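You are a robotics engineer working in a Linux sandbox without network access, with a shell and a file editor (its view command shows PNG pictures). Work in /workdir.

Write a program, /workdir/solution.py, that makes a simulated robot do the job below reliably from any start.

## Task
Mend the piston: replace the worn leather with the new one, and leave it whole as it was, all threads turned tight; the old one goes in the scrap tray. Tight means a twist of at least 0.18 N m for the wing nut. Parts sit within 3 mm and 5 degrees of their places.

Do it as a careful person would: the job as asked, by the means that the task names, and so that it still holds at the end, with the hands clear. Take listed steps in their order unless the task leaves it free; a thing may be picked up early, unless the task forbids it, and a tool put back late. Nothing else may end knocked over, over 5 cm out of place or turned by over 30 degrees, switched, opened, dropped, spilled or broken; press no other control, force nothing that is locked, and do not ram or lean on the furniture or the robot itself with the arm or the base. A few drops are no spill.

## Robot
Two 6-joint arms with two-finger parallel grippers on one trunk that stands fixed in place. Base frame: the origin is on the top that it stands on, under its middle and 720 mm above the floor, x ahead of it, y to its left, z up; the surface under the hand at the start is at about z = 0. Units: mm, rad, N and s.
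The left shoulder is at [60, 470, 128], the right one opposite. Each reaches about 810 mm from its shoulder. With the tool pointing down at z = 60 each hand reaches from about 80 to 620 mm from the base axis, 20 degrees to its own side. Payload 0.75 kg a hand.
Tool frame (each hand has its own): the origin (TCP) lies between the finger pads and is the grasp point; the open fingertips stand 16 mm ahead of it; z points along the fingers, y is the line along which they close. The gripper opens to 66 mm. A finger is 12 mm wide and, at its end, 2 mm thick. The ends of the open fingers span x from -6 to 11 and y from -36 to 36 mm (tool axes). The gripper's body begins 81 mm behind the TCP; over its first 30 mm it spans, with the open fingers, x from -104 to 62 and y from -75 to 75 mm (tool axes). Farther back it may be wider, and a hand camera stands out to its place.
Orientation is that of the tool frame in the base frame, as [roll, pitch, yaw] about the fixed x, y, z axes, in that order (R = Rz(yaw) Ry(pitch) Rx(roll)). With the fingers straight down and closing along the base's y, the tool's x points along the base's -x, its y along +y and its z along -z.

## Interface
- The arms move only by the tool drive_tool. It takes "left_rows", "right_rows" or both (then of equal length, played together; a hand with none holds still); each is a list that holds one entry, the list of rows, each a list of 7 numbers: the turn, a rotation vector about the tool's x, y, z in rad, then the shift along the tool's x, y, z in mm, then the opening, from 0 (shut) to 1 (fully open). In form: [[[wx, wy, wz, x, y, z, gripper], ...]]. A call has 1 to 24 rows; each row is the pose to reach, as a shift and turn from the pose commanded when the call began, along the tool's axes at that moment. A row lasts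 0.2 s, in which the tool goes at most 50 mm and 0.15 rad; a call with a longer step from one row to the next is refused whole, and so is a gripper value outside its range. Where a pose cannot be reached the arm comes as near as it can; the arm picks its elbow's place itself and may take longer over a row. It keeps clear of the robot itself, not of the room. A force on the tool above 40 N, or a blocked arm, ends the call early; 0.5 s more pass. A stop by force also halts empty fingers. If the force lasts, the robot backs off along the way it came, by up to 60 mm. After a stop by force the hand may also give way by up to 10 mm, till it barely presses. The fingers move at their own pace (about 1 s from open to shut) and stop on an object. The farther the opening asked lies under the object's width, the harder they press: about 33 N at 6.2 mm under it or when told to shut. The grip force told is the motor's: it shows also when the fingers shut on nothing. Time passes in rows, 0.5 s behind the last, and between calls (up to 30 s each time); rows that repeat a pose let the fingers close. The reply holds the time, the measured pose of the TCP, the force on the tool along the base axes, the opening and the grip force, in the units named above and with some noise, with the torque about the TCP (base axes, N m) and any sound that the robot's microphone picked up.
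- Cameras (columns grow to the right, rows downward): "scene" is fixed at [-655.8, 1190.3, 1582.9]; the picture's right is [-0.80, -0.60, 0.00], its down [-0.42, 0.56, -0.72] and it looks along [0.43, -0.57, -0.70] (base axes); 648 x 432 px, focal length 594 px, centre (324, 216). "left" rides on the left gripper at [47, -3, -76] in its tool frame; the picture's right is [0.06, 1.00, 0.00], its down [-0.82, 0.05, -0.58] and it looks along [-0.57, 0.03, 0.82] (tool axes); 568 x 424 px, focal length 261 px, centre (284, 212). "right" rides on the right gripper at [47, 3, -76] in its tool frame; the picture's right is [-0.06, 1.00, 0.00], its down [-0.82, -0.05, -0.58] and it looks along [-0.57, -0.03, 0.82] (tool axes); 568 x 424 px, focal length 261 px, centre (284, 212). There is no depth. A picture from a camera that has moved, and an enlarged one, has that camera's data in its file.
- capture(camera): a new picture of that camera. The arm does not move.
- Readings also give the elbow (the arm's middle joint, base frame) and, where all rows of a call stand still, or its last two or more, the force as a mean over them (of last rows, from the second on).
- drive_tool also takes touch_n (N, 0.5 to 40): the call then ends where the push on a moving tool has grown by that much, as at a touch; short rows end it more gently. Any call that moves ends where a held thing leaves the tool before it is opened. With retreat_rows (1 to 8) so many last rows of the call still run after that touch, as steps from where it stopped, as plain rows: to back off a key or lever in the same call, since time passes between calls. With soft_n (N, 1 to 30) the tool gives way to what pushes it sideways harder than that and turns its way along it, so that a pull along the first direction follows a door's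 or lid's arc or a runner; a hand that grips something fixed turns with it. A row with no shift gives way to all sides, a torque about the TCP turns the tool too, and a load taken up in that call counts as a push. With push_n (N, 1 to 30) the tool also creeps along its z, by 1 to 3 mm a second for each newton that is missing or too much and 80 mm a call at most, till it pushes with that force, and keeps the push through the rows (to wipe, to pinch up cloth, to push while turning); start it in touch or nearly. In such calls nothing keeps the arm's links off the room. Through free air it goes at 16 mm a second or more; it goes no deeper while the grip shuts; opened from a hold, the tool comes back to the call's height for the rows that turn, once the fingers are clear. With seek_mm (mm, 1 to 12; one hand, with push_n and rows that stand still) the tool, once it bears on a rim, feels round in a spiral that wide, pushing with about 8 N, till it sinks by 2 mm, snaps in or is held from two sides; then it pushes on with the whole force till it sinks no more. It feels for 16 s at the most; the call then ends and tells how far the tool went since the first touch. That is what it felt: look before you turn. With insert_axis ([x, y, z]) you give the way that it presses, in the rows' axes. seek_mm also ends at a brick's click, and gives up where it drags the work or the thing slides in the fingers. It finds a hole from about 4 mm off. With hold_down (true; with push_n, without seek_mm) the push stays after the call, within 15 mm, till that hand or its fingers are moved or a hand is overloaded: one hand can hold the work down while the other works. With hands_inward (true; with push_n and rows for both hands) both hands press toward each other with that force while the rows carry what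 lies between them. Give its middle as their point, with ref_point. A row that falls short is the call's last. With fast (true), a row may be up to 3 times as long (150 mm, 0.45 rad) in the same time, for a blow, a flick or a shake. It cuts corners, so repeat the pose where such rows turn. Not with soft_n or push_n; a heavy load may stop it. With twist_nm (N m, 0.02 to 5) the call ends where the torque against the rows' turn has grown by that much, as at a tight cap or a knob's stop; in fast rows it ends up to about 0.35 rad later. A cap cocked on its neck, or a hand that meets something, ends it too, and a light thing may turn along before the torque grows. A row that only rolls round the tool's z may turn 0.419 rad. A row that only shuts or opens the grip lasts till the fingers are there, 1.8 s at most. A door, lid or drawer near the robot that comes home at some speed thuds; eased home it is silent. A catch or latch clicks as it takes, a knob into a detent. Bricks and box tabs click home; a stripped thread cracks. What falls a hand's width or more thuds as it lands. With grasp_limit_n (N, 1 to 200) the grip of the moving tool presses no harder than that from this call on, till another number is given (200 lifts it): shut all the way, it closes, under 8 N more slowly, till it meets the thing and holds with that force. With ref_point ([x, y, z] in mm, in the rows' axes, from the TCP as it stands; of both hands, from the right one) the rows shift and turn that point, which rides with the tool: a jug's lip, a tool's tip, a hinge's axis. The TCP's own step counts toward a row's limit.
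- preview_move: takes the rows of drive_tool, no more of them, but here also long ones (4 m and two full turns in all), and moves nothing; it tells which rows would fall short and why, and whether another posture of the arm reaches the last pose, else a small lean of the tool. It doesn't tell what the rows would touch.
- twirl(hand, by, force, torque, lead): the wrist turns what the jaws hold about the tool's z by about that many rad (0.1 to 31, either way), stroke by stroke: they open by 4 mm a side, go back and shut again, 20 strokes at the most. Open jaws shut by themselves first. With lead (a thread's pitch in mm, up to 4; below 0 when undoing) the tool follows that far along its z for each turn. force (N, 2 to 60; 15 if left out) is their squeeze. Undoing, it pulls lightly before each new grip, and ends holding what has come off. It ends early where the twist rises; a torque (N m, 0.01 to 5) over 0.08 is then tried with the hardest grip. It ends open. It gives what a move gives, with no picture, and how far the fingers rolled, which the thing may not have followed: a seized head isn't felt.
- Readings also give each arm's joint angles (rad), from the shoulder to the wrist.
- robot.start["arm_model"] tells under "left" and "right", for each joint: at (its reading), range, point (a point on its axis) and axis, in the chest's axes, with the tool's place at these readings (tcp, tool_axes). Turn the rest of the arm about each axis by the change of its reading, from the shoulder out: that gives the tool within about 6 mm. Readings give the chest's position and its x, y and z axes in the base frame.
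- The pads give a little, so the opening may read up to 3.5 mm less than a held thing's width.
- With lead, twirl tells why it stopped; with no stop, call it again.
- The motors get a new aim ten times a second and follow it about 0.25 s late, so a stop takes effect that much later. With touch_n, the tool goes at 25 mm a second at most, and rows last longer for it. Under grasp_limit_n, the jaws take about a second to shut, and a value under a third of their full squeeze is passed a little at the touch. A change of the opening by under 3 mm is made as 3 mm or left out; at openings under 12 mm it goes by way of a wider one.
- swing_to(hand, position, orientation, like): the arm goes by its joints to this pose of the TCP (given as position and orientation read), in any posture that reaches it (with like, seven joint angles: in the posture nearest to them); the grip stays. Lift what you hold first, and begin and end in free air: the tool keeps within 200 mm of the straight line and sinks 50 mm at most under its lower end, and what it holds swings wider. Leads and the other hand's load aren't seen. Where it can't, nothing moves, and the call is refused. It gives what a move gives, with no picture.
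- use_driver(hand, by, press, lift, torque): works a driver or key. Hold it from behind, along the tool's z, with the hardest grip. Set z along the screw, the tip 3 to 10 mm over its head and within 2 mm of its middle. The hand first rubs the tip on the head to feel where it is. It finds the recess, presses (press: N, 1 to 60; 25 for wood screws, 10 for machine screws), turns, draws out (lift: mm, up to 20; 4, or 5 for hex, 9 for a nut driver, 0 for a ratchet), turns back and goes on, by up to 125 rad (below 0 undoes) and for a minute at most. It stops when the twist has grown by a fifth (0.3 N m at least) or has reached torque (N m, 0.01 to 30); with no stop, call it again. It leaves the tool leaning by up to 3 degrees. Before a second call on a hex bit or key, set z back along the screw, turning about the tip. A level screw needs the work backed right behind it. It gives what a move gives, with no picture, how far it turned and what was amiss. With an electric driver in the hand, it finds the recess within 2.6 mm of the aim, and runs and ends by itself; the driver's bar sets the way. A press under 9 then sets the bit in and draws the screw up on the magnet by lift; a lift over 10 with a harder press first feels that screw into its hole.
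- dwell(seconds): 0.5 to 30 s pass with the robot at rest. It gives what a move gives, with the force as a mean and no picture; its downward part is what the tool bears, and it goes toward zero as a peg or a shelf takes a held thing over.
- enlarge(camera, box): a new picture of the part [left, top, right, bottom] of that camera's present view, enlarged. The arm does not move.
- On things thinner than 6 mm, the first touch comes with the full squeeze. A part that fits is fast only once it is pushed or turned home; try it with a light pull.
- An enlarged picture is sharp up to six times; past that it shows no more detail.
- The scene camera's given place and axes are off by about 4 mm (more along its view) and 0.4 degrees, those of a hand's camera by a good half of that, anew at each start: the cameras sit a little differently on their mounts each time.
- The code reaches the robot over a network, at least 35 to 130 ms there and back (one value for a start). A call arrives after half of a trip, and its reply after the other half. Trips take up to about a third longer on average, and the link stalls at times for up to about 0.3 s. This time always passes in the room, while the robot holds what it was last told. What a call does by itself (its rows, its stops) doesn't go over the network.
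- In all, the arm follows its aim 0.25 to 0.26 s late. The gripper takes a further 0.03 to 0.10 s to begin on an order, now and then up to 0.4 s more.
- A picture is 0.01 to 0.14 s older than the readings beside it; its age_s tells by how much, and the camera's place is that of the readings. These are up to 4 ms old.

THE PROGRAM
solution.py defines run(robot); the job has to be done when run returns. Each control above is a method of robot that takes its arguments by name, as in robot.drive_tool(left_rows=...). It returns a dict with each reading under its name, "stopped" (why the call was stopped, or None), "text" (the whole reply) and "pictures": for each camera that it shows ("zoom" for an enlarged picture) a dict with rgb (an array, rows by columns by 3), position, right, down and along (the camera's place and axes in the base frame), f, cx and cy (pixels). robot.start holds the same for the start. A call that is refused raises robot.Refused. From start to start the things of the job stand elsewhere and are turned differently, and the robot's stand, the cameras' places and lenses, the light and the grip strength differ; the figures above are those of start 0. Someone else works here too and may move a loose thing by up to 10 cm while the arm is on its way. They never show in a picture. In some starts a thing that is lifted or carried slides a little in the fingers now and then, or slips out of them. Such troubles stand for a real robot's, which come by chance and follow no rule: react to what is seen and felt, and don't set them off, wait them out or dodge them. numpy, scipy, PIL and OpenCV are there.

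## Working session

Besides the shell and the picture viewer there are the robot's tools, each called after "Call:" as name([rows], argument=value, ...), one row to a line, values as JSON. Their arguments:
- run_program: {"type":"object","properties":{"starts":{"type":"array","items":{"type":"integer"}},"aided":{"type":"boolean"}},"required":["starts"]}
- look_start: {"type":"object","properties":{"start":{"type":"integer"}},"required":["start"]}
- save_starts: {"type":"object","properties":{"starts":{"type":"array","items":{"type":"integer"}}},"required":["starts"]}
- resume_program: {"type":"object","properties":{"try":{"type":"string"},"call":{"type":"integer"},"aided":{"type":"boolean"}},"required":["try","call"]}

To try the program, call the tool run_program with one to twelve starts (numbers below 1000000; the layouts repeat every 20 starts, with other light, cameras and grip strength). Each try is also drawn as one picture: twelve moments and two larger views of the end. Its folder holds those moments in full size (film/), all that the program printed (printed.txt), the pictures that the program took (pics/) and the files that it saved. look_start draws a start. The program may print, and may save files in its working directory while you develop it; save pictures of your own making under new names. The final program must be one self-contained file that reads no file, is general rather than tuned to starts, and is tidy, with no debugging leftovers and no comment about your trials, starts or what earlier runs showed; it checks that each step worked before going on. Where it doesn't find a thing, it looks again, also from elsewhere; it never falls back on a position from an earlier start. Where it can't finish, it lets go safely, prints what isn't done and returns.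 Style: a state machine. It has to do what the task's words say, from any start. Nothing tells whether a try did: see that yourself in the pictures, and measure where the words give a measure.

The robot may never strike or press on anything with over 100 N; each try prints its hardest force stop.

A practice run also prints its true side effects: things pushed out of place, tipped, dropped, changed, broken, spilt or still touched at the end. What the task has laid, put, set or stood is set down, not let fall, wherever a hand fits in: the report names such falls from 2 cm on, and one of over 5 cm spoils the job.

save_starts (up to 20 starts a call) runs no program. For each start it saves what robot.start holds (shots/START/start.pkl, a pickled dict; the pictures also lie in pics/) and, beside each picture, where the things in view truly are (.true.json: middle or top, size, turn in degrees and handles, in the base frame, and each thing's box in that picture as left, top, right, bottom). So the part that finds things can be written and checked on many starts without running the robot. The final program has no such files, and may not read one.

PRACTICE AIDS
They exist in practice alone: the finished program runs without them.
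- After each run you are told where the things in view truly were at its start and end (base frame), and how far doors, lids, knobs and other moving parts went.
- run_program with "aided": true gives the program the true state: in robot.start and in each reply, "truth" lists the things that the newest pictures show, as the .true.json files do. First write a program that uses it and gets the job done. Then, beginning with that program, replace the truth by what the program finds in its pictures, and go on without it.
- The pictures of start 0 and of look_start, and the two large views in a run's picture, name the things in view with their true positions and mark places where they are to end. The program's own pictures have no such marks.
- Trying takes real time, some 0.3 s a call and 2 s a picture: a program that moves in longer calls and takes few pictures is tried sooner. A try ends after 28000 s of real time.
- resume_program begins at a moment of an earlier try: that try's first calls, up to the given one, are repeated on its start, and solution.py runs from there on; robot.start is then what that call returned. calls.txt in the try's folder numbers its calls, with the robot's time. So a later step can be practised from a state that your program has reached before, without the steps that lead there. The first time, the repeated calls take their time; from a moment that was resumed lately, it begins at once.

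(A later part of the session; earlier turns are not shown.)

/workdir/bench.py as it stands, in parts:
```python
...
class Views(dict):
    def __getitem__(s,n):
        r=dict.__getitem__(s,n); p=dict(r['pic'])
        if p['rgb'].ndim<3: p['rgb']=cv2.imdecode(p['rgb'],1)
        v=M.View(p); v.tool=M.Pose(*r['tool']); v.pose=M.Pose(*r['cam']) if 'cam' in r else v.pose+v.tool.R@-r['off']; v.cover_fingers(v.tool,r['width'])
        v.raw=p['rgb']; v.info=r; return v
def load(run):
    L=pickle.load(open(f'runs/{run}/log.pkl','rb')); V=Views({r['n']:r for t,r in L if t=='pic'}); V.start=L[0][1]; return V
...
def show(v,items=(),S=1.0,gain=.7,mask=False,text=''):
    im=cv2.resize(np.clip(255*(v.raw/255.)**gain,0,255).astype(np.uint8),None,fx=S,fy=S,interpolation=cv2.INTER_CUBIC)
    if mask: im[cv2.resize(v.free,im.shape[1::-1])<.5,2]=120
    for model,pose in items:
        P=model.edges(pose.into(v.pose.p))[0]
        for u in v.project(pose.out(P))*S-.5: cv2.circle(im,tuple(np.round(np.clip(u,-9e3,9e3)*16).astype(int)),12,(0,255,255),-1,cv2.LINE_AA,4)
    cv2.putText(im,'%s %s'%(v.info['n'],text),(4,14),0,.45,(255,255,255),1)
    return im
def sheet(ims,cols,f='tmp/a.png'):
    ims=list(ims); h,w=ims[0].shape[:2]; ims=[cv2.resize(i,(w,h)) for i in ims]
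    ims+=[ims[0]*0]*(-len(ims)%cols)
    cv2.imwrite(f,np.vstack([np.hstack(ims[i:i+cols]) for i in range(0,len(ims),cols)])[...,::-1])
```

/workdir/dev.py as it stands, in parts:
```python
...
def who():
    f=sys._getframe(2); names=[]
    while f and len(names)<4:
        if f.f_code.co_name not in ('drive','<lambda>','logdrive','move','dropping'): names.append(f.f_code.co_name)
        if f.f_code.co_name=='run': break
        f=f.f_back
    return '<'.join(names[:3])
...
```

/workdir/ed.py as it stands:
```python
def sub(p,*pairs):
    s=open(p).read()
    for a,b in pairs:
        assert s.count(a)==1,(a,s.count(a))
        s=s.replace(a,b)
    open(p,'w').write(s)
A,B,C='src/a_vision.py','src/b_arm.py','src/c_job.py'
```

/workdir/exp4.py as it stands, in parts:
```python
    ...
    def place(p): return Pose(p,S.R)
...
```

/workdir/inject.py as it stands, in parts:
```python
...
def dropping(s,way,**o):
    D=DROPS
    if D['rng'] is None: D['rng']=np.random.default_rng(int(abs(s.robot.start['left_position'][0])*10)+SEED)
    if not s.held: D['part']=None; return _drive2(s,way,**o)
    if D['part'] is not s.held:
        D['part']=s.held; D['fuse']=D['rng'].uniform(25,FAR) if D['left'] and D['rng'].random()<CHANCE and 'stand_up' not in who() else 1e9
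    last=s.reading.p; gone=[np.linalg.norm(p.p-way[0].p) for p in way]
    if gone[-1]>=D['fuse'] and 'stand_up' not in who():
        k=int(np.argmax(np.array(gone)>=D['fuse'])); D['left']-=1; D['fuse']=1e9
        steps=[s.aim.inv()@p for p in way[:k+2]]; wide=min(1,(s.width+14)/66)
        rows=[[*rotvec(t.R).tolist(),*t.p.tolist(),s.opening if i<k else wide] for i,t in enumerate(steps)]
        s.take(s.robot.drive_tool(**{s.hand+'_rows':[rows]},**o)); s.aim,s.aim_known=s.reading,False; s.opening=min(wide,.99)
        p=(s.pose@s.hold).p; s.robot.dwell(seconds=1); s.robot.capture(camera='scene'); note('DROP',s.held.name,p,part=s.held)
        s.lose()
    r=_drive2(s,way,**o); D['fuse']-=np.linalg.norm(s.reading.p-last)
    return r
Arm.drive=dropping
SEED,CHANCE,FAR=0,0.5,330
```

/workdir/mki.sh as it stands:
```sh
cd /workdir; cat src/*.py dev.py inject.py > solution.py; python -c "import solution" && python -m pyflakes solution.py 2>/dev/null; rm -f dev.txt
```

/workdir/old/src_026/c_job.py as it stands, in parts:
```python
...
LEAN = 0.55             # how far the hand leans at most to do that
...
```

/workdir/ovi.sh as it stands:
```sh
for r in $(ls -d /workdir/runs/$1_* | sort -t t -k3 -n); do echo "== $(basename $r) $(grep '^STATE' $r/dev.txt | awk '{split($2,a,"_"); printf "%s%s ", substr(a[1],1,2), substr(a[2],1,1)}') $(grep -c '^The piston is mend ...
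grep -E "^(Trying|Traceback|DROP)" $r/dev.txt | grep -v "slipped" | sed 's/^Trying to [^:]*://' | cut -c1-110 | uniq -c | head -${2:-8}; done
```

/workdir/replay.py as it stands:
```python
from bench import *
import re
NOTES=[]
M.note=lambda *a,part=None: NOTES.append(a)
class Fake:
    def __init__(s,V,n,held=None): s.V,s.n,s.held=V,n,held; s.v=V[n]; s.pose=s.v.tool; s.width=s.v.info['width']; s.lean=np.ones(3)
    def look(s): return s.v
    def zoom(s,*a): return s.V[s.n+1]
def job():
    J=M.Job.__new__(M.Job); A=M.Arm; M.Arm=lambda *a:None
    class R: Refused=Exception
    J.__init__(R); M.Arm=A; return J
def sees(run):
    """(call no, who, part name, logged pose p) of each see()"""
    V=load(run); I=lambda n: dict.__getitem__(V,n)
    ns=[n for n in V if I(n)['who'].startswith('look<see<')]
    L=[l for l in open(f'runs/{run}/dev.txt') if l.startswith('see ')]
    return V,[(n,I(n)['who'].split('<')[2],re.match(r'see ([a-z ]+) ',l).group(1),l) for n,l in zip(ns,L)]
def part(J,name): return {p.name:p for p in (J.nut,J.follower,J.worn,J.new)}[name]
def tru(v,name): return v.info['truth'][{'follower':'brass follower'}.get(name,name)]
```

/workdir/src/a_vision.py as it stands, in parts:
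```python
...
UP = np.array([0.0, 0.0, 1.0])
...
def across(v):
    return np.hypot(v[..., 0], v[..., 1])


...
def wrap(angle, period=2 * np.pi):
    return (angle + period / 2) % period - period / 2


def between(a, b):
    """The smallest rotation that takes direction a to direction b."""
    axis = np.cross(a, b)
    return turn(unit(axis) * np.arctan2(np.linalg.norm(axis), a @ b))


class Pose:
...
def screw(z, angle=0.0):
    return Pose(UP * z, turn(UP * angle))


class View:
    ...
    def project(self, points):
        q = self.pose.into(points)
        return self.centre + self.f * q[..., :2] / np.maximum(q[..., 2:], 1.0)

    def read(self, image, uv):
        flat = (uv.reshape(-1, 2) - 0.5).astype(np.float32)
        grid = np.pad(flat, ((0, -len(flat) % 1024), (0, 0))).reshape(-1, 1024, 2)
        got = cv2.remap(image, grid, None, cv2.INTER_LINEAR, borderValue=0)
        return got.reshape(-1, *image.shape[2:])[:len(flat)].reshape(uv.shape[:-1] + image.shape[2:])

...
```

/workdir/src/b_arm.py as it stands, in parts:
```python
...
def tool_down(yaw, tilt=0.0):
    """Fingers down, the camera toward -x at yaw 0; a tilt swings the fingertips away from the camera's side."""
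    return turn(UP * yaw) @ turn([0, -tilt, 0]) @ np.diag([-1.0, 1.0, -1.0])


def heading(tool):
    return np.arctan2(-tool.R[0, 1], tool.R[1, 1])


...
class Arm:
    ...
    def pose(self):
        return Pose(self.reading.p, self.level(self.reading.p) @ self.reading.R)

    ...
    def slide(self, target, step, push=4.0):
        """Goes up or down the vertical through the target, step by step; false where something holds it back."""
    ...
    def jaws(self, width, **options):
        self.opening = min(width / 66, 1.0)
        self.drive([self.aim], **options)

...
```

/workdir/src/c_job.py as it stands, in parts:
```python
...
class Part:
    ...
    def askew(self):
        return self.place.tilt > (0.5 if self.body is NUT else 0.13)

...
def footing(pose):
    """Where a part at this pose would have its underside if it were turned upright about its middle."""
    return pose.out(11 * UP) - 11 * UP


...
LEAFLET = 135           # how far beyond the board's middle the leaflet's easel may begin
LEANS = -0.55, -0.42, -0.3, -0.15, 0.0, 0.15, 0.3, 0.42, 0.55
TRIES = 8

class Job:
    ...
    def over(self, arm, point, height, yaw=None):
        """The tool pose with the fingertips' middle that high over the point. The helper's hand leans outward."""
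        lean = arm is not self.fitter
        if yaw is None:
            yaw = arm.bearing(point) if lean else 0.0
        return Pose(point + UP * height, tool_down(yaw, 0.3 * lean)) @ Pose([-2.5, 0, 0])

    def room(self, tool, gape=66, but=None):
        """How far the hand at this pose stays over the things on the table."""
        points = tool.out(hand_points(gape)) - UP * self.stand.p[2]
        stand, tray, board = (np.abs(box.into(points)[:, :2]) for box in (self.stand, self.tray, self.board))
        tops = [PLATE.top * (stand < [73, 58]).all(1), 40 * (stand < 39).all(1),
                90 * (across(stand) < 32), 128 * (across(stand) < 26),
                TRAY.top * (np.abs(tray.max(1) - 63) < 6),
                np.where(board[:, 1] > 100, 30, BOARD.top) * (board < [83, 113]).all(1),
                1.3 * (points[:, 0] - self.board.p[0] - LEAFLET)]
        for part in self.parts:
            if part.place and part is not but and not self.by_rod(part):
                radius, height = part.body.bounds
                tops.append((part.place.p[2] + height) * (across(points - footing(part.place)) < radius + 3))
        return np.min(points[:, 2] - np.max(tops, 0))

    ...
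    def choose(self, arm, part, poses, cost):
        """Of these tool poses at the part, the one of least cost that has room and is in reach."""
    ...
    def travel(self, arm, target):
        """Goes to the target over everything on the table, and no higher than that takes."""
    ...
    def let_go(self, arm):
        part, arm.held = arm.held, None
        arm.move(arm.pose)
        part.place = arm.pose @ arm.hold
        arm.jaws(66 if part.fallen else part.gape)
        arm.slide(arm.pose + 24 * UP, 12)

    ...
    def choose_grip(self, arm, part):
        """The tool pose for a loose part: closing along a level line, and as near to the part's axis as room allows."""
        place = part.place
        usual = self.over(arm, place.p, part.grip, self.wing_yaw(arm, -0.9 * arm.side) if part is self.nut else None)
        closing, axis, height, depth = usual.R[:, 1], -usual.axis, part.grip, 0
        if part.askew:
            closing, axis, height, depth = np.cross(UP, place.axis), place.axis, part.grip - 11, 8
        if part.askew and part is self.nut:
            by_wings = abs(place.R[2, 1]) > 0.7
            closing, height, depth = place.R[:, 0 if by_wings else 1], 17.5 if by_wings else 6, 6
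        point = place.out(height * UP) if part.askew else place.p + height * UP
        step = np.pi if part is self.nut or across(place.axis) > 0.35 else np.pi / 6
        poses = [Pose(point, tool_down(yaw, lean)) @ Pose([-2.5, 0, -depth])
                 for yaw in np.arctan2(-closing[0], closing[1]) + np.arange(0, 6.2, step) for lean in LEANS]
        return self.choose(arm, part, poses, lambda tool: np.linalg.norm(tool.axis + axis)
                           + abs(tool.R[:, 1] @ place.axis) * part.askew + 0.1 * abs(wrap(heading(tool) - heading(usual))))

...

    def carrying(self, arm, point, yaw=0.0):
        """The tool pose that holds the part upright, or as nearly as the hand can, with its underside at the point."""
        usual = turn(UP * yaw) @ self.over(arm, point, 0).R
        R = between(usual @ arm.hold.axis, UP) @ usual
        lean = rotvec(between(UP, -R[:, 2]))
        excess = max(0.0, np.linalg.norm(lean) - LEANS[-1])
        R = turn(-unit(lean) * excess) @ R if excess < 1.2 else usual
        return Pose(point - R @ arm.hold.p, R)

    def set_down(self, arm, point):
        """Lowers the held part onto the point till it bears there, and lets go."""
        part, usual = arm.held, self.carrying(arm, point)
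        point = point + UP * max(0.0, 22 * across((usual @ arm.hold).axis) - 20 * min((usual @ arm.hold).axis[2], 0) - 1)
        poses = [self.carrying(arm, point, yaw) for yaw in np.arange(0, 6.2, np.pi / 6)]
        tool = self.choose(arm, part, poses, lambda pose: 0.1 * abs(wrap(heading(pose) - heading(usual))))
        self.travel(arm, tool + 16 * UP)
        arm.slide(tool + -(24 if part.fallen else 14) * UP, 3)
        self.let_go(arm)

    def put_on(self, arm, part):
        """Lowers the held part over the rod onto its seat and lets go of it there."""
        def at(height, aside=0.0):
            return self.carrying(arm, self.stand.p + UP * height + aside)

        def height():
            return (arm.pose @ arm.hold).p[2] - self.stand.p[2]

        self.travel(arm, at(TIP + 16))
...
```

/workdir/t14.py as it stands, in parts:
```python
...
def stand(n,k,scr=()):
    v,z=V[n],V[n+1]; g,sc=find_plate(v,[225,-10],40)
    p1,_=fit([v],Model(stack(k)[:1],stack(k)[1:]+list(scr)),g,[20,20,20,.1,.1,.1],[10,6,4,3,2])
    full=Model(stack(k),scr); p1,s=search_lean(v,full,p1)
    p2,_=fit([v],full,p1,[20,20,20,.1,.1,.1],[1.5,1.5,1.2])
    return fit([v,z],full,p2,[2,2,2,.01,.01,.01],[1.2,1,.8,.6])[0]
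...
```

View /workdir/tmp/a.png

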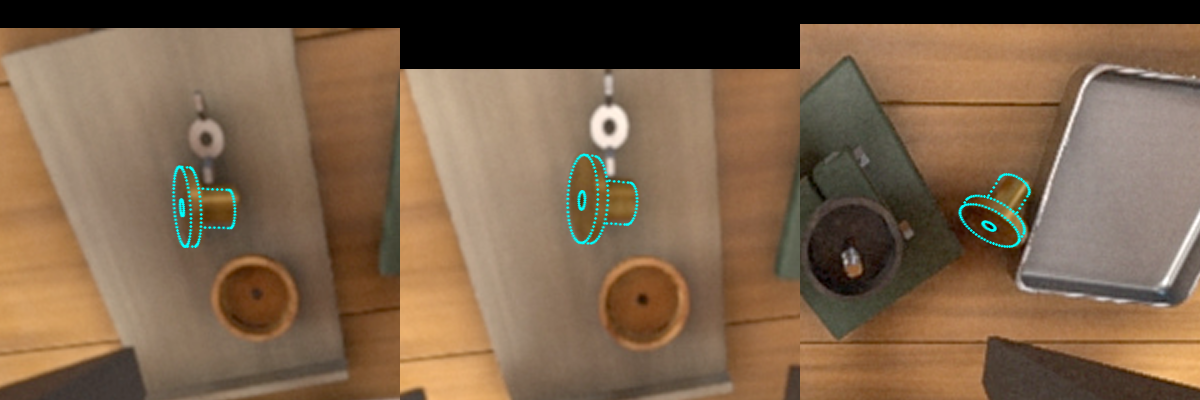

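```bash
cd /workdir && cat > e3.py <<'E'
from ed import *
s=open(C).read()
def cut(a,b,new):
    global s
    i=s.index(a); j=s.index(b,i); s=s[:i]+new+s[j:]
cut("    def carrying(","    def put_on(",'''    def carrying(self, arm, point, yaw=0.0):
        """The tool pose that holds the part upright, or as nearly as the hand can, with its underside at the point."""
        usual = screw(0, yaw) @ self.over(arm, point, 0)
        R, lean = usual.R, np.arctan2(-arm.hold.axis[0], -arm.hold.axis[2])
        if abs(lean) < LEAN:
            R = between(R @ arm.hold.axis, UP) @ R
        elif arm.held is not self.worn:
            R = tool_down(heading(usual), LEAN * np.sign(lean))
        return Pose(point - R @ arm.hold.p, R)

    def set_down(self, arm, point):
        """Lowers the held part onto the point till it bears there, and lets go."""
        usual, (radius, height) = self.carrying(arm, point), arm.held.body.bounds
        axis = usual.R @ arm.hold.axis
        dip = radius * across(axis) + height * max(-axis[2], 0)
        poses = [self.carrying(arm, point + dip * UP, yaw) for yaw in np.arange(0, 6.2, np.pi / 6)]
        tool = self.choose(arm, arm.held, poses, lambda pose: 0.1 * abs(wrap(heading(pose) - heading(usual))))
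        self.travel(arm, tool + 16 * UP)
        arm.slide(tool + UP * (-14 - dip / 2), 3)
        self.let_go(arm)

''')
open(C,'w').write(s)
sub(C,("LEANS = -0.55, -0.42, -0.3, -0.15, 0.0, 0.15, 0.3, 0.42, 0.55\n","LEAN = 0.6              # how far the hand leans at most, to right a part that has fallen\n"),
("""        poses = [Pose(point, tool_down(yaw, lean)) @ Pose([-2.5, 0, -depth])
                 for yaw in np.arctan2(-closing[0], closing[1]) + np.arange(0, 6.2, step) for lean in LEANS]
""","""        poses = [Pose(point, tool_down(yaw, lean)) @ Pose([-2.5, 0, -depth]) for lean in np.linspace(-LEAN, LEAN, 9)
                 for yaw in np.arctan2(-closing[0], closing[1]) + np.arange(0, 6.2, step)]
"""),
("""        part.place = arm.pose @ arm.hold
        arm.jaws(66 if part.fallen else part.gape)
""","""        opening, part.place = part.opening, arm.pose @ arm.hold
        arm.jaws(opening)
"""),
("tops.append((part.place.p[2] + height) * (across(points - footing(part.place)) < radius + 3))",
 "foot = footing(part.place) - UP * self.stand.p[2]\n                tops.append((foot[2] + height) * (across(points - foot) < radius + 3))"),
)
s=open('inject.py').read().replace("'stand_up' not in who()","not s.held.fallen").replace("SEED,CHANCE,FAR=0,0.5,330","SEED,CHANCE,FAR=1,0.5,200")
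open('inject.py','w').write(s)
E
python e3.py; sh mki.sh; cat inject.py | tail -3
```

```text
    return r
Arm.drive=dropping
SEED,CHANCE,FAR=1,0.5,200
```

Call:
run_program(starts=[47,60,62,69,72,73,74,75], aided=true)

```text
start 47: the program ran to its end; ended at 1233 s after 819 calls; force stops 0; side effects: none; picture: runs/028_start47/film.png
truly, at the start (base frame, mm): clamped piston rod middle [200.0, -18.0, 59.0], turned -97.0 degrees; new leather middle [320.0, -190.0, 17.0], turned 149.0 degrees; brass follower middle [200.0, -18.0, 89.0], turned -97.0 degrees; wing nut middle [200.0, -18.0, 115.0], turned -97.0 degrees; worn leather middle [200.0, -18.0, 79.0], turned -97.0 degrees; plunger scrap top [242.0, 155.0, 4.0], turned -91.0 degrees; spares board middle [274.0, -200.0, 15.0], turned -87.0 degrees; scrap tray middle [242.0, 155.0, 14.0], turned -91.0 degrees; piston leaflet middle [530.0, -3.0, 133.0], turned -82.0 degrees
truly, at the end (base frame, mm): clamped piston rod middle [200.0, -18.0, 59.0], turned -97.0 degrees; new leather middle [320.0, -189.0, 17.0], turned 149.0 degrees; brass follower middle [225.0, -242.0, 23.0], turned -98.0 degrees; wing nut middle [226.0, -163.0, 19.0], turned 177.0 degrees; worn leather middle [197.0, -16.0, 122.0], turned -88.0 degrees; plunger scrap top [242.0, 155.0, 4.0], turned -91.0 degrees; spares board middle [274.0, -200.0, 15.0], turned -87.0 degrees; scrap tray middle [242.0, 155.0, 14.0], turned -91.0 degrees

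start 60: the program crashed; ended at 563 s after 419 calls; force stops 0; side effects: none; picture: runs/028_start60/film.png
truly, at the start (base frame, mm): clamped piston rod middle [274.0, -16.0, 59.0], turned -143.0 degrees; new leather middle [290.0, -202.0, 17.0], turned 136.0 degrees; brass follower middle [274.0, -16.0, 89.0], turned -143.0 degrees; wing nut middle [274.0, -16.0, 115.0], turned -143.0 degrees; worn leather middle [274.0, -16.0, 79.0], turned -143.0 degrees; plunger scrap top [262.0, 168.0, 4.0], turned -96.0 degrees; scrap tray middle [262.0, 168.0, 14.0], turned -96.0 degrees; spares board middle [255.0, -243.0, 15.0], turned -70.0 degrees; piston leaflet middle [533.0, 4.0, 133.0], turned -96.0 degrees
truly, at the end (base frame, mm): clamped piston rod middle [274.0, -16.0, 59.0], turned -143.0 degrees; new leather middle [290.0, -202.0, 17.0], turned 136.0 degrees; brass follower middle [215.0, -299.0, 23.0], turned -157.0 degrees; wing nut middle [200.0, -221.0, 19.0], turned -178.0 degrees; worn leather middle [268.0, 167.0, 13.0], turned 167.0 degrees; plunger scrap top [262.0, 168.0, 4.0], turned -96.0 degrees; scrap tray middle [262.0, 168.0, 14.0], turned -96.0 degrees; spares board middle [255.0, -243.0, 15.0], turned -70.0 degrees; piston leaflet middle [533.0, 4.0, 133.0], turned -96.0 degrees
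Traceback (most recent call last):
  File "solution.py", line 1381, in run
    try: _run(Spy(robot))
         ~~~~^^^^^^^^^^^^
  File "solution.py", line 1330, in run
    Job(robot).work()
    ~~~~~~~~~~~~~~~^^
  File "solution.py", line 1316, in work
    state, upset = getattr(self, state.name.lower())(), False
                   ~~~~~~~~~~~~~~~~~~~~~~~~~~~~~~~~~^^
  File "solution.py", line 1219, in scrap_leather
    elif self.in_tray(arm):
         ~~~~~~~~~~~~^^^^^
  File "solution.py", line 1210, in in_tray
    pose = self.see_loose(arm, self.worn, self.tray.p + 4 * UP, 40)
  File "solution.py", line 838, in see_loose
    guesses = self.upright(part, point) + self.lying(part, point)
                                          ~~~~~~~~~~^^^^^^^^^^^^^
  File "solution.py", line 835, in lying
    for tilt, spin in part.rests * part.fallen for angle in np.arange(0, 6.2, np.pi / 9)]
                      ~~~~~~~~~~~^~~~~~~~~~~~~
TypeError: can't multiply sequence by non-int of type 'numpy.bool'

start 62: the program ran to its end; ended at 690 s after 394 calls; force stops 0; side effects: none; picture: runs/028_start62/film.png
truly, at the start (base frame, mm): clamped piston rod middle [247.0, -23.0, 59.0], turned -99.0 degrees; new leather middle [294.0, -185.0, 17.0], turned -105.0 degrees; brass follower middle [247.0, -23.0, 89.0], turned -99.0 degrees; wing nut middle [247.0, -23.0, 115.0], turned -99.0 degrees; worn leather middle [247.0, -23.0, 79.0], turned -99.0 degrees; plunger scrap top [198.0, 179.0, 4.0], turned -92.0 degrees; spares board middle [253.0, -215.0, 15.0], turned -86.0 degrees; piston leaflet middle [490.0, -58.0, 133.0], turned -91.0 degrees; scrap tray middle [198.0, 179.0, 14.0], turned -92.0 degrees
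truly, at the end (base frame, mm): clamped piston rod middle [247.0, -23.0, 59.0], turned -99.0 degrees; new leather middle [294.0, -185.0, 17.0], turned -105.0 degrees; brass follower middle [247.0, -23.0, 89.0], turned -99.0 degrees; wing nut middle [277.0, -113.0, 11.0], turned 13.0 degrees; worn leather middle [247.0, -23.0, 79.0], turned -99.0 degrees; plunger scrap top [198.0, 179.0, 4.0], turned -92.0 degrees; scrap tray middle [198.0, 179.0, 14.0], turned -92.0 degrees; spares board middle [253.0, -215.0, 15.0], turned -86.0 degrees; piston leaflet middle [490.0, -58.0, 133.0], turned -91.0 degrees
truly, parts that move: mailer right inner wall turns from 90 (shut) to 0 (open) degrees: 0 at the start, 0 to 0 on the way, 0 at the end; mailer right outer wall turns from 90 (shut) to 0 (open) degrees: 0 at the start, 0 to 0 on the way, 0 at the end

start 69: the program crashed; ended at 637 s after 420 calls; force stops 0; side effects: none; picture: runs/028_start69/film.png
truly, at the start (base frame, mm): clamped piston rod middle [170.0, -26.0, 59.0], turned -110.0 degrees; new leather middle [183.0, -203.0, 17.0], turned -143.0 degrees; brass follower middle [170.0, -26.0, 89.0], turned -110.0 degrees; wing nut middle [170.0, -26.0, 115.0], turned -110.0 degrees; worn leather middle [170.0, -26.0, 79.0], turned -110.0 degrees; plunger scrap top [158.0, 181.0, 4.0], turned -106.0 degrees; piston leaflet middle [472.0, -2.0, 133.0], turned -88.0 degrees; spares board middle [214.0, -225.0, 15.0], turned -82.0 degrees; scrap tray middle [158.0, 181.0, 14.0], turned -106.0 degrees
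truly, at the end (base frame, mm): clamped piston rod middle [170.0, -26.0, 59.0], turned -110.0 degrees; new leather middle [183.0, -203.0, 17.0], turned -143.0 degrees; brass follower middle [298.0, -250.0, 23.0], turned -158.0 degrees; wing nut middle [260.0, -173.0, 19.0], turned -177.0 degrees; worn leather middle [170.0, -26.0, 79.0], turned -110.0 degrees; plunger scrap top [158.0, 181.0, 4.0], turned -106.0 degrees; spares board middle [214.0, -225.0, 15.0], turned -82.0 degrees; scrap tray middle [158.0, 181.0, 14.0], turned -106.0 degrees; piston leaflet middle [472.0, -2.0, 133.0], turned -88.0 degrees; white collecting cup middle [515.0, 445.0, 25.0], turned -90.0 degrees
truly, parts that move: mailer right inner wall turns from 90 (shut) to 0 (open) degrees: 0 at the start, 0 to 0 on the way, 0 at the end; mailer right outer wall turns from 90 (shut) to 0 (open) degrees: 0 at the start, 0 to 0 on the way, 0 at the end; mailer back wall turns from 90 (shut) to 0 (open) degrees: -0 at the start, -0 to -0 on the way, -0 at the end
Traceback (most recent call last):
  File "solution.py", line 1381, in run
    try: _run(Spy(robot))
         ~~~~^^^^^^^^^^^^
  File "solution.py", line 1330, in run
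    Job(robot).work()
    ~~~~~~~~~~~~~~~^^
  File "solution.py", line 1316, in work
    state, upset = getattr(self, state.name.lower())(), False
                   ~~~~~~~~~~~~~~~~~~~~~~~~~~~~~~~~~^^
  File "solution.py", line 1194, in park_follower
    return State.SCRAP_LEATHER if self.park(self.follower) else State.PARK_FOLLOWER
                                  ~~~~~~~~~^^^^^^^^^^^^^^^
  File "solution.py", line 1187, in park
    self.locate(arm, part)
    ~~~~~~~~~~~^^^^^^^^^^^
  File "solution.py", line 924, in locate
    for hint in chain([] if part.fallen else [part.place], scans):
                ~~~~~^^^^^^^^^^^^^^^^^^^^^^^^^^^^^^^^^^^^^^^^^^^^
  File "solution.py", line 923, in <genexpr>
    scans = (pose for centre in centres for pose in self.scan(arm, part, centre))
                                                    ~~~~~~~~~^^^^^^^^^^^^^^^^^^^
  File "solution.py", line 905, in scan
    others = search(view, whole, self.lying(part, ground), 130, 0, 30, balance=1.5)
                                 ~~~~~~~~~~^^^^^^^^^^^^^^
  File "solution.py", line 835, in lying
    for tilt, spin in part.rests * part.fallen for angle in np.arange(0, 6.2, np.pi / 9)]
                      ~~~~~~~~~~~^~~~~~~~~~~~~
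TypeError: can't multiply sequence by non-int of type 'numpy.bool'

start 72: the program crashed; ended at 666 s after 537 calls; force stops 0; side effects: none; picture: runs/028_start72/film.png
truly, at the start (base frame, mm): clamped piston rod middle [242.0, -36.0, 59.0], turned -113.0 degrees; new leather middle [227.0, -190.0, 17.0], turned -73.0 degrees; brass follower middle [242.0, -36.0, 89.0], turned -113.0 degrees; wing nut middle [242.0, -36.0, 115.0], turned -113.0 degrees; worn leather middle [242.0, -36.0, 79.0], turned -113.0 degrees; plunger scrap top [196.0, 160.0, 4.0], turned -86.0 degrees; piston leaflet middle [468.0, -51.0, 133.0], turned -88.0 degrees; scrap tray middle [196.0, 160.0, 14.0], turned -86.0 degrees; spares board middle [218.0, -225.0, 15.0], turned -90.0 degrees
truly, at the end (base frame, mm): clamped piston rod middle [242.0, -36.0, 59.0], turned -113.0 degrees; new leather middle [261.0, -186.0, 17.0], turned -42.0 degrees; brass follower middle [281.0, -252.0, 23.0], turned -115.0 degrees; wing nut middle [200.0, -267.0, 19.0], turned 177.0 degrees; worn leather middle [200.0, 158.0, 13.0], turned -111.0 degrees; plunger scrap top [196.0, 160.0, 4.0], turned -86.0 degrees; spares board middle [218.0, -225.0, 15.0], turned -90.0 degrees; scrap tray middle [196.0, 160.0, 14.0], turned -86.0 degrees; piston leaflet middle [468.0, -51.0, 133.0], turned -88.0 degrees
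truly, parts that move: mailer right outer wall turns from 90 (shut) to 0 (open) degrees: 0 at the start, 0 to 0 on the way, 0 at the end; mailer right inner wall turns from 90 (shut) to 0 (open) degrees: 0 at the start, 0 to 0 on the way, 0 at the end
Traceback (most recent call last):
  File "solution.py", line 1381, in run
    try: _run(Spy(robot))
         ~~~~^^^^^^^^^^^^
  File "solution.py", line 1330, in run
    Job(robot).work()
    ~~~~~~~~~~~~~~~^^
  File "solution.py", line 1316, in work
    state, upset = getattr(self, state.name.lower())(), False
                   ~~~~~~~~~~~~~~~~~~~~~~~~~~~~~~~~~^^
  File "solution.py", line 1246, in fit_leather
    return State.FIT_FOLLOWER if self.fit_part(self.new) else State.FIT_LEATHER
                                 ~~~~~~~~~~~~~^^^^^^^^^^
  File "solution.py", line 1233, in fit_part
    self.locate(arm, part)
    ~~~~~~~~~~~^^^^^^^^^^^
  File "solution.py", line 924, in locate
    for hint in chain([] if part.fallen else [part.place], scans):
                ~~~~~^^^^^^^^^^^^^^^^^^^^^^^^^^^^^^^^^^^^^^^^^^^^
  File "solution.py", line 923, in <genexpr>
    scans = (pose for centre in centres for pose in self.scan(arm, part, centre))
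                                                    ~~~~~~~~~^^^^^^^^^^^^^^^^^^^
  File "solution.py", line 905, in scan
    others = search(view, whole, self.lying(part, ground), 130, 0, 30, balance=1.5)
                                 ~~~~~~~~~~^^^^^^^^^^^^^^
  File "solution.py", line 835, in lying
    for tilt, spin in part.rests * part.fallen for angle in np.arange(0, 6.2, np.pi / 9)]
                      ~~~~~~~~~~~^~~~~~~~~~~~~
TypeError: can't multiply sequence by non-int of type 'numpy.bool'

start 73: the program ran to its end; ended at 604 s after 380 calls; force stops 0; side effects: none; picture: runs/028_start73/film.png
truly, at the start (base frame, mm): clamped piston rod middle [274.0, -43.0, 59.0], turned -73.0 degrees; new leather middle [165.0, -199.0, 17.0], turned -83.0 degrees; brass follower middle [274.0, -43.0, 89.0], turned -73.0 degrees; wing nut middle [274.0, -43.0, 115.0], turned -73.0 degrees; worn leather middle [274.0, -43.0, 79.0], turned -73.0 degrees; plunger scrap top [204.0, 130.0, 4.0], turned -99.0 degrees; piston leaflet middle [466.0, -24.0, 133.0], turned -89.0 degrees; scrap tray middle [204.0, 130.0, 14.0], turned -99.0 degrees; spares board middle [197.0, -225.0, 15.0], turned -89.0 degrees
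truly, at the end (base frame, mm): clamped piston rod middle [274.0, -43.0, 59.0], turned -73.0 degrees; new leather middle [165.0, -199.0, 17.0], turned -83.0 degrees; brass follower middle [275.0, -43.0, 89.0], turned -73.0 degrees; wing nut middle [262.0, -101.0, 29.0], turned 179.0 degrees; worn leather middle [275.0, -43.0, 79.0], turned -73.0 degrees; plunger scrap top [204.0, 130.0, 4.0], turned -99.0 degrees; spares board middle [197.0, -225.0, 15.0], turned -89.0 degrees; scrap tray middle [204.0, 130.0, 14.0], turned -99.0 degrees; piston leaflet middle [466.0, -24.0, 133.0], turned -89.0 degrees
truly, parts that move: mailer right inner wall turns from 90 (shut) to 0 (open) degrees: 0 at the start, 0 to 0 on the way, 0 at the end; mailer right outer wall turns from 90 (shut) to 0 (open) degrees: 0 at the start, 0 to 0 on the way, 0 at the end

start 74: the program ran to its end; ended at 1347 s after 858 calls; force stops 0; side effects: none; picture: runs/028_start74/film.png
truly, at the start (base frame, mm): clamped piston rod middle [203.0, -38.0, 59.0], turned -110.0 degrees; new leather middle [184.0, -182.0, 17.0], turned -137.0 degrees; brass follower middle [203.0, -39.0, 89.0], turned -110.0 degrees; wing nut middle [203.0, -38.0, 115.0], turned -110.0 degrees; worn leather middle [203.0, -39.0, 79.0], turned -110.0 degrees; plunger scrap top [195.0, 127.0, 4.0], turned -89.0 degrees; piston leaflet middle [425.0, -5.0, 133.0], turned -89.0 degrees; scrap tray middle [195.0, 127.0, 14.0], turned -89.0 degrees; spares board middle [184.0, -227.0, 15.0], turned -88.0 degrees
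truly, at the end (base frame, mm): clamped piston rod middle [204.0, -39.0, 59.0], turned -110.0 degrees; new leather middle [184.0, -182.0, 17.0], turned -137.0 degrees; brass follower middle [255.0, -213.0, 23.0], turned -112.0 degrees; wing nut middle [199.0, -270.0, 19.0], turned -178.0 degrees; worn leather middle [160.0, 32.0, 27.0], turned -108.0 degrees; plunger scrap top [195.0, 127.0, 4.0], turned -89.0 degrees; spares board middle [184.0, -227.0, 15.0], turned -88.0 degrees; scrap tray middle [195.0, 127.0, 14.0], turned -89.0 degrees; piston leaflet middle [425.0, -5.0, 133.0], turned -89.0 degrees
truly, parts that move: mailer right inner wall turns from 90 (shut) to 0 (open) degrees: 0 at the start, 0 to 0 on the way, 0 at the end; mailer right outer wall turns from 90 (shut) to 0 (open) degrees: 0 at the start, 0 to 0 on the way, 0 at the end

start 75: the program ran to its end; ended at 1106 s after 723 calls; force stops 0; side effects: none; picture: runs/028_start75/film.png
truly, at the start (base frame, mm): clamped piston rod middle [191.0, -27.0, 59.0], turned -92.0 degrees; new leather middle [124.0, -180.0, 17.0], turned 168.0 degrees; brass follower middle [191.0, -27.0, 89.0], turned -92.0 degrees; wing nut middle [191.0, -27.0, 115.0], turned -92.0 degrees; worn leather middle [191.0, -27.0, 79.0], turned -92.0 degrees; plunger scrap top [125.0, 140.0, 4.0], turned -96.0 degrees; piston leaflet middle [371.0, -47.0, 133.0], turned -91.0 degrees; spares board middle [105.0, -208.0, 15.0], turned -88.0 degrees; scrap tray middle [125.0, 140.0, 14.0], turned -96.0 degrees; white collecting cup middle [415.0, 445.0, 25.0], turned -90.0 degrees
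truly, at the end (base frame, mm): clamped piston rod middle [191.0, -27.0, 59.0], turned -92.0 degrees; new leather middle [62.0, -196.0, 17.0], turned 169.0 degrees; brass follower middle [159.0, -78.0, 40.0], turned 156.0 degrees; wing nut middle [183.0, -242.0, 19.0], turned 176.0 degrees; worn leather middle [191.0, -27.0, 79.0], turned -91.0 degrees; plunger scrap top [125.0, 140.0, 4.0], turned -96.0 degrees; spares board middle [105.0, -208.0, 15.0], turned -88.0 degrees; scrap tray middle [125.0, 140.0, 14.0], turned -96.0 degrees; piston leaflet middle [371.0, -47.0, 133.0], turned -91.0 degrees; white collecting cup middle [415.0, 445.0, 25.0], turned -90.0 degrees
```

```bash
cd /workdir && sed -i 's/return self.place.tilt > (0.5 if self.body is NUT else 0.13)/return bool(self.place.tilt > (0.5 if self.body is NUT else 0.13))/' src/c_job.py && sh ovi.sh 028 9
```

```text
== 028_start47 SU UN PAN PAF SCL SCL SCL SCL SCL SCL SCL SCL  0
      1 DROP worn leather [195.33  28.5  145.01] | true [200.0, -18.0, 123.0] y-98.0 t1
      4  the worn leather is not found.
      1  the way is barred.
      1  the worn leather is not found.
      1  the way is barred.
== 028_start60 SU UN PAN PAF SCL SCL SCL SCL  0
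      1 DROP worn leather [249.23  31.98 145.61] | true [145.0, 24.0, 9.0] y138.0 t0
      1 DROP worn leather [151.15  75.5   53.64] | true [146.0, 54.0, 9.0] y145.0 t0
      1 Traceback (most recent call last):
== 028_start62 SU UN PAN PAN PAN PAN PAN PAN PAN PAN  0
      1 DROP wing nut [229.4  -74.65 145.32] | true [277.0, -113.0, 11.0] y13.0 t0
      7  there is no room for the hand at the wing nut.
== 028_start69 SU UN PAN PAF PAF PAF  0
      1 DROP follower [ 225.36 -133.47   92.55] | true [288.0, -85.0, 15.0] y151.0 t113
      1  the follower is not found.
      1 Traceback (most recent call last):
== 028_start72 SU UN PAN PAF PAF PAF PAF SCL SCL FIL FIL FIL  0
      1 DROP follower [243.42 -37.02 105.39] | true [243.0, -36.0, 89.0] y-115.0 t0
      1 DROP new leather [236.48 -90.8  137.13] | true [178.0, -119.0, 13.0] y-83.0 t171
      1 Traceback (most recent call last):
== 028_start73 SU UN PAN PAN PAN PAN PAN PAN PAN PAN  0
      1 DROP wing nut [ 252.06 -131.67  113.74] | true [262.0, -101.0, 29.0] y179.0 t0
      7  there is no room for the hand at the wing nut.
== 028_start74 SU UN PAN PAF SCL SCL SCL SCL SCL SCL SCL SCL  0
      1 DROP worn leather [186.19   8.2  143.68] | true [168.0, 34.0, 21.0] y-159.0 t152
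      1  the fingers missed the worn leather.
      6  the worn leather is not found.
== 028_start75 SU UN PAN PAF PAF PAF PAF PAF PAF PAF PAF  0
      1 DROP follower [168.39 -82.26 143.43] | true [159.0, -78.0, 40.0] y156.0 t90
      4  the follower is not found.
      2  there is no room for the hand at the follower.
      1  the follower is not found.
```

```bash
cd /workdir && cat > t41.py <<'E'
from replay import *
import sys
ims=[]
for run,name in (('028_start47','worn leather'),('028_start62','wing nut'),('028_start73','wing nut'),('028_start74','worn leather'),('028_start75','follower'),('028_start69','follower')):
    V=load(run); ns=[n for n in V if dict.__getitem__(V,n)['who'].startswith('look')]
    best=None
    for n in ns[-14:]:
        v=V[n]; c=np.array(tru(v,name)['centre']); uv=v.project(c)
        if (uv>60).all() and (uv<v.size-60).all() and v.read(v.free,uv[None])[0]>.9:
            d=np.linalg.norm(c-v.pose.p)
            if not best or d<best[0]: best=d,v,uv
    d,v,uv=best; S=d/130; im=show(v,S=S); u=(uv*S).astype(int); im=np.pad(im,((200,200),(200,200),(0,0)))[u[1]:u[1]+400,u[0]:u[0]+400].copy()
    cv2.putText(im,'%s %d'%(run,v.info['n']),(4,14),0,.5,(255,255,255),1); ims.append(im)
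sheet(ims,3)
E
python t41.py; for s in 62 73 75 69; do echo == $s; sed -n '/^DROP/,$p' runs/028_start$s/dev.txt | grep -E "^(see|choose)" | head -4 | cut -c1-170; done
```

```text
== 62
see wing nut 0.27 0.60 [245.28 -17.8  105.77] [-0.11  0.01] tool [ 0.97  1.45 44.62] | true [277.0, -113.0, 11.0] y13.0 t0
see wing nut 0.71 0.77 [ 280.11 -108.74   -2.09] [-15.89  -2.47] tool [-3.19 -5.58 92.81] | true [277.0, -113.0, 11.0] y13.0 t0
see wing nut 0.25 0.62 [243.99 -18.84 104.18] [-0.05  0.05] tool [ 4.45 -0.04 46.63] | true [277.0, -113.0, 11.0] y13.0 t0
see wing nut 0.74 0.77 [ 279.53 -108.57   -0.59] [-15.93  -3.89] tool [-3.49  0.22 90.15] | true [277.0, -113.0, 11.0] y13.0 t0
== 73
see wing nut 0.16 0.59 [272.63 -39.89  99.8 ] [-0.25 -0.05] tool [-0.11 -0.31 51.88] | true [262.0, -101.0, 29.0] y179.0 t0
see wing nut 0.74 0.92 [259.67 -97.47  18.36] [-12.69   0.61] tool [  0.83  -2.35 137.3 ] | true [262.0, -101.0, 29.0] y179.0 t0
see wing nut 0.15 0.68 [265.45 -39.12 115.94] [-0.12 -0.21] tool [ 7.27  1.07 34.48] | true [262.0, -101.0, 29.0] y179.0 t0
see wing nut 0.74 0.94 [259.54 -97.65  18.28] [-12.33  -0.05] tool [  2.08  -0.86 138.39] | true [262.0, -101.0, 29.0] y179.0 t0
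== 75
see follower 0.41 0.79 [191.61 -26.7   65.15] [ 0.46 -0.55] tool [ 3.58  0.36 83.65] | true [159.0, -78.0, 40.0] y156.0 t90
see follower 0.36 0.63 [174.84 -71.69  24.85] [-0.98 -7.97] tool [ -5.7  -12.32 129.78] | true [159.0, -78.0, 40.0] y156.0 t90
see follower 0.42 0.65 [155.95 -75.18   6.56] [-18.54  30.98] tool [  4.3    1.46 123.75] | true [159.0, -78.0, 40.0] y156.0 t90
see follower 0.40 0.82 [189.8  -27.7   72.45] [-0.17  1.46] tool [ 4.23  0.47 72.42] | true [159.0, -78.0, 40.0] y156.0 t90
== 69
see follower 0.25 0.67 [173.69 -30.4   64.69] [ 0.09 -0.93] tool [ 0.4   2.09 81.4 ] | true [288.0, -85.0, 15.0] y151.0 t113
see follower 0.52 0.40 [ 312.53 -100.28   24.43] [-52.84   2.33] tool [-19.37  -7.86  64.48] | true [288.0, -85.0, 15.0] y151.0 t113
see follower 0.50 0.41 [310.7  -99.91  27.25] [-52.85   1.81] tool [-19.82  -9.59  57.76] | true [288.0, -85.0, 15.0] y151.0 t113
see follower 0.25 0.64 [169.52 -29.9   80.48] [-0.3  -0.12] tool [ 3.65  1.02 68.52] | true [288.0, -85.0, 15.0] y151.0 t113
```

View /workdir/tmp/a.png

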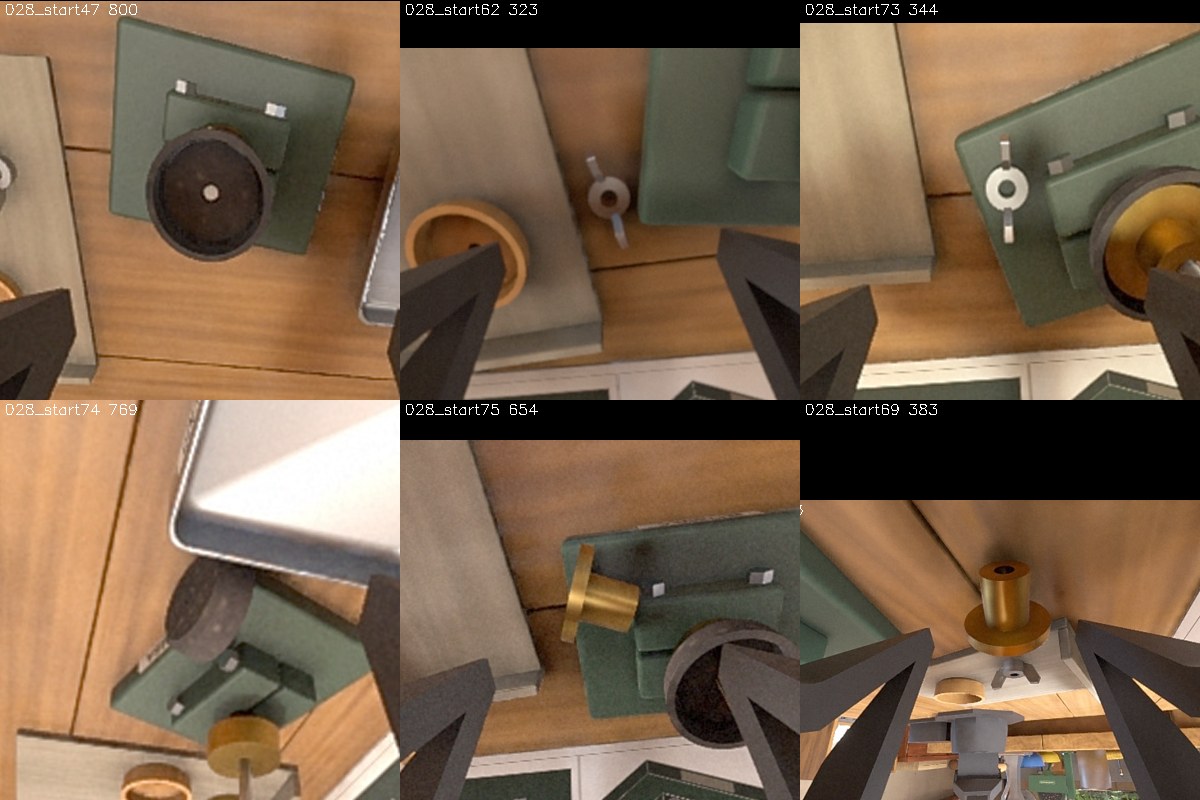

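```bash
cd /workdir && sed -n '/^DROP/,$p' runs/028_start69/dev.txt | grep -E "^(see|choose|scan|Try|STATE)|pick|close_on" | cut -c1-190 | awk '!/^scan/ || $4=="True"' | head -40
```

```text
Trying to take the follower off: the follower slipped from the fingers.
STATE PARK_FOLLOWER 
see follower 0.25 0.67 [173.69 -30.4   64.69] [ 0.09 -0.93] tool [ 0.4   2.09 81.4 ] | true [288.0, -85.0, 15.0] y151.0 t113
scan follower 0.55 True [ 307.13 -100.46   17.63] 113.34 | true [288.0, -85.0, 15.0] y151.0 t113
scan follower 0.96 True [ 284.83 -103.63   17.9 ] 113.09 | true [288.0, -85.0, 15.0] y151.0 t113
scan follower 0.60 True [ 273.47 -100.97    2.48] 15.14 | true [288.0, -85.0, 15.0] y151.0 t113
see follower 0.52 0.40 [ 312.53 -100.28   24.43] [-52.84   2.33] tool [-19.37  -7.86  64.48] | true [288.0, -85.0, 15.0] y151.0 t113
scan follower 0.61 True [ 286.65 -105.27   24.05] 176.23 | true [288.0, -85.0, 15.0] y151.0 t113
scan follower 0.77 True [287.44 -98.98  17.58] 114.72 | true [288.0, -85.0, 15.0] y151.0 t113
scan follower 0.55 True [279.05 -96.75  17.69] 112.40 | true [288.0, -85.0, 15.0] y151.0 t113
scan follower 0.58 True [293.8  -73.13   2.32] 15.33 | true [288.0, -85.0, 15.0] y151.0 t113
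see follower 0.50 0.41 [310.7  -99.91  27.25] [-52.85   1.81] tool [-19.82  -9.59  57.76] | true [288.0, -85.0, 15.0] y151.0 t113
scan follower 0.54 True [305.55 -87.42  17.51] 113.25 | true [288.0, -85.0, 15.0] y151.0 t113
scan follower 0.55 True [275.79 -93.    24.04] 174.08 | true [288.0, -85.0, 15.0] y151.0 t113
scan follower 0.65 True [ 290.58 -105.65   17.63] 116.04 | true [288.0, -85.0, 15.0] y151.0 t113
Trying to take the follower off: the follower is not found.
STATE PARK_FOLLOWER 
see follower 0.25 0.64 [169.52 -29.9   80.48] [-0.3  -0.12] tool [ 3.65  1.02 68.52] | true [288.0, -85.0, 15.0] y151.0 t113
scan follower 0.61 True [ 283.38 -102.23   24.88] 177.79 | true [288.0, -85.0, 15.0] y151.0 t113
scan follower 0.66 True [290.31 -92.8    3.43] 20.47 | true [288.0, -85.0, 15.0] y151.0 t113
scan follower 0.96 True [ 284.59 -102.76   18.61] 112.87 | true [288.0, -85.0, 15.0] y151.0 t113
scan follower 0.63 True [ 282.2  -104.52   25.03] 172.01 | true [288.0, -85.0, 15.0] y151.0 t113
see follower 0.51 0.34 [314.16 -81.95  24.46] [-50.71   2.87] tool [-22.14  11.3   64.9 ] | true [288.0, -85.0, 15.0] y151.0 t113
scan follower 0.60 True [ 286.51 -103.93   25.02] 173.99 | true [288.0, -85.0, 15.0] y151.0 t113
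scan follower 0.70 True [287.98 -97.81  18.52] 114.66 | true [288.0, -85.0, 15.0] y151.0 t113
scan follower 0.54 True [294.15 -71.36   3.34] 16.69 | true [288.0, -85.0, 15.0] y151.0 t113
scan follower 0.60 True [281.32 -96.75  18.62] 114.51 | true [288.0, -85.0, 15.0] y151.0 t113
see follower 0.53 0.38 [311.   -98.98  31.17] [-51.57   3.05] tool [-18.08 -10.85  57.04] | true [288.0, -85.0, 15.0] y151.0 t113
scan follower 0.94 True [ 279.55 -104.98   18.15] 112.99 | true [288.0, -85.0, 15.0] y151.0 t113
scan follower 0.51 True [304.47 -85.42  18.45] 115.04 | true [288.0, -85.0, 15.0] y151.0 t113
see follower 0.48 0.97 [ 285.05 -101.72   19.32] [18.49 49.51] tool [ 2.38 -5.74 67.49] | true [288.0, -85.0, 15.0] y151.0 t113
choose follower cost 1.46 cramp 0 yaw -1.93 lean 0.60 
  #379 jaws<pick<fetch r t 582.8 p [287.4 -96.6  85.5] lead [-1 -8 -1  1 -3 -1] F [-1.  -1.4  0.9] Mz 0.01 q7 1.05 w 65.8 0.1
  #381 travel<pick<fetch r t 589.0 p [291.9 -83.4 104.4] lead [ -2   6 -33   5  19   7] F [-4.8 -9.  -1.7] Mz 0.02 q7 2.98 w 65.8 0.0
  #382 travel<pick<fetch r t 590.3 p [291.5 -82.3  47.4] lead [-3 -9  5  3 -3 -5] F [-1.3  0.   1.7] Mz -0.02 q7 3.01 w 65.8 0.1
see follower 0.79 0.98 [ 285.11 -100.24   21.53] [18.78 49.29] tool [-1.45  2.28 31.72] | true [288.0, -85.0, 15.0] y151.0 t113
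  #385 slide<close_on<pick r t 591.9 p [291.7 -82.9  41.5] lead [-1 -4 -3  1  0 -3] F [-0.3  1.9  1.8] Mz -0.02 q7 3.00 w 65.8 0.1
  #386 slide<close_on<pick r t 593.0 p [292.9 -81.6  37.3] lead [ 3 -2 -6 -2  2 -7] F [0.9 1.3 1.3] Mz -0.04 q7 3.01 w 65.8 0.0
  #387 slide<close_on<pick r t 594.2 p [291.7 -81.9  31.3] lead [ 3  0 -9  0  6 -2] F [1.1 1.4 2.2] Mz -0.01 q7 3.00 w 65.8 0.1
  #388 slide<close_on<pick r t 595.4 p [292.1 -81.6  24.7] lead [  1  -1 -19  -2   7  -3] F [-2.4 -2.9  1.1] Mz -0.02 q7 3.01 w 65.8 0.1
```

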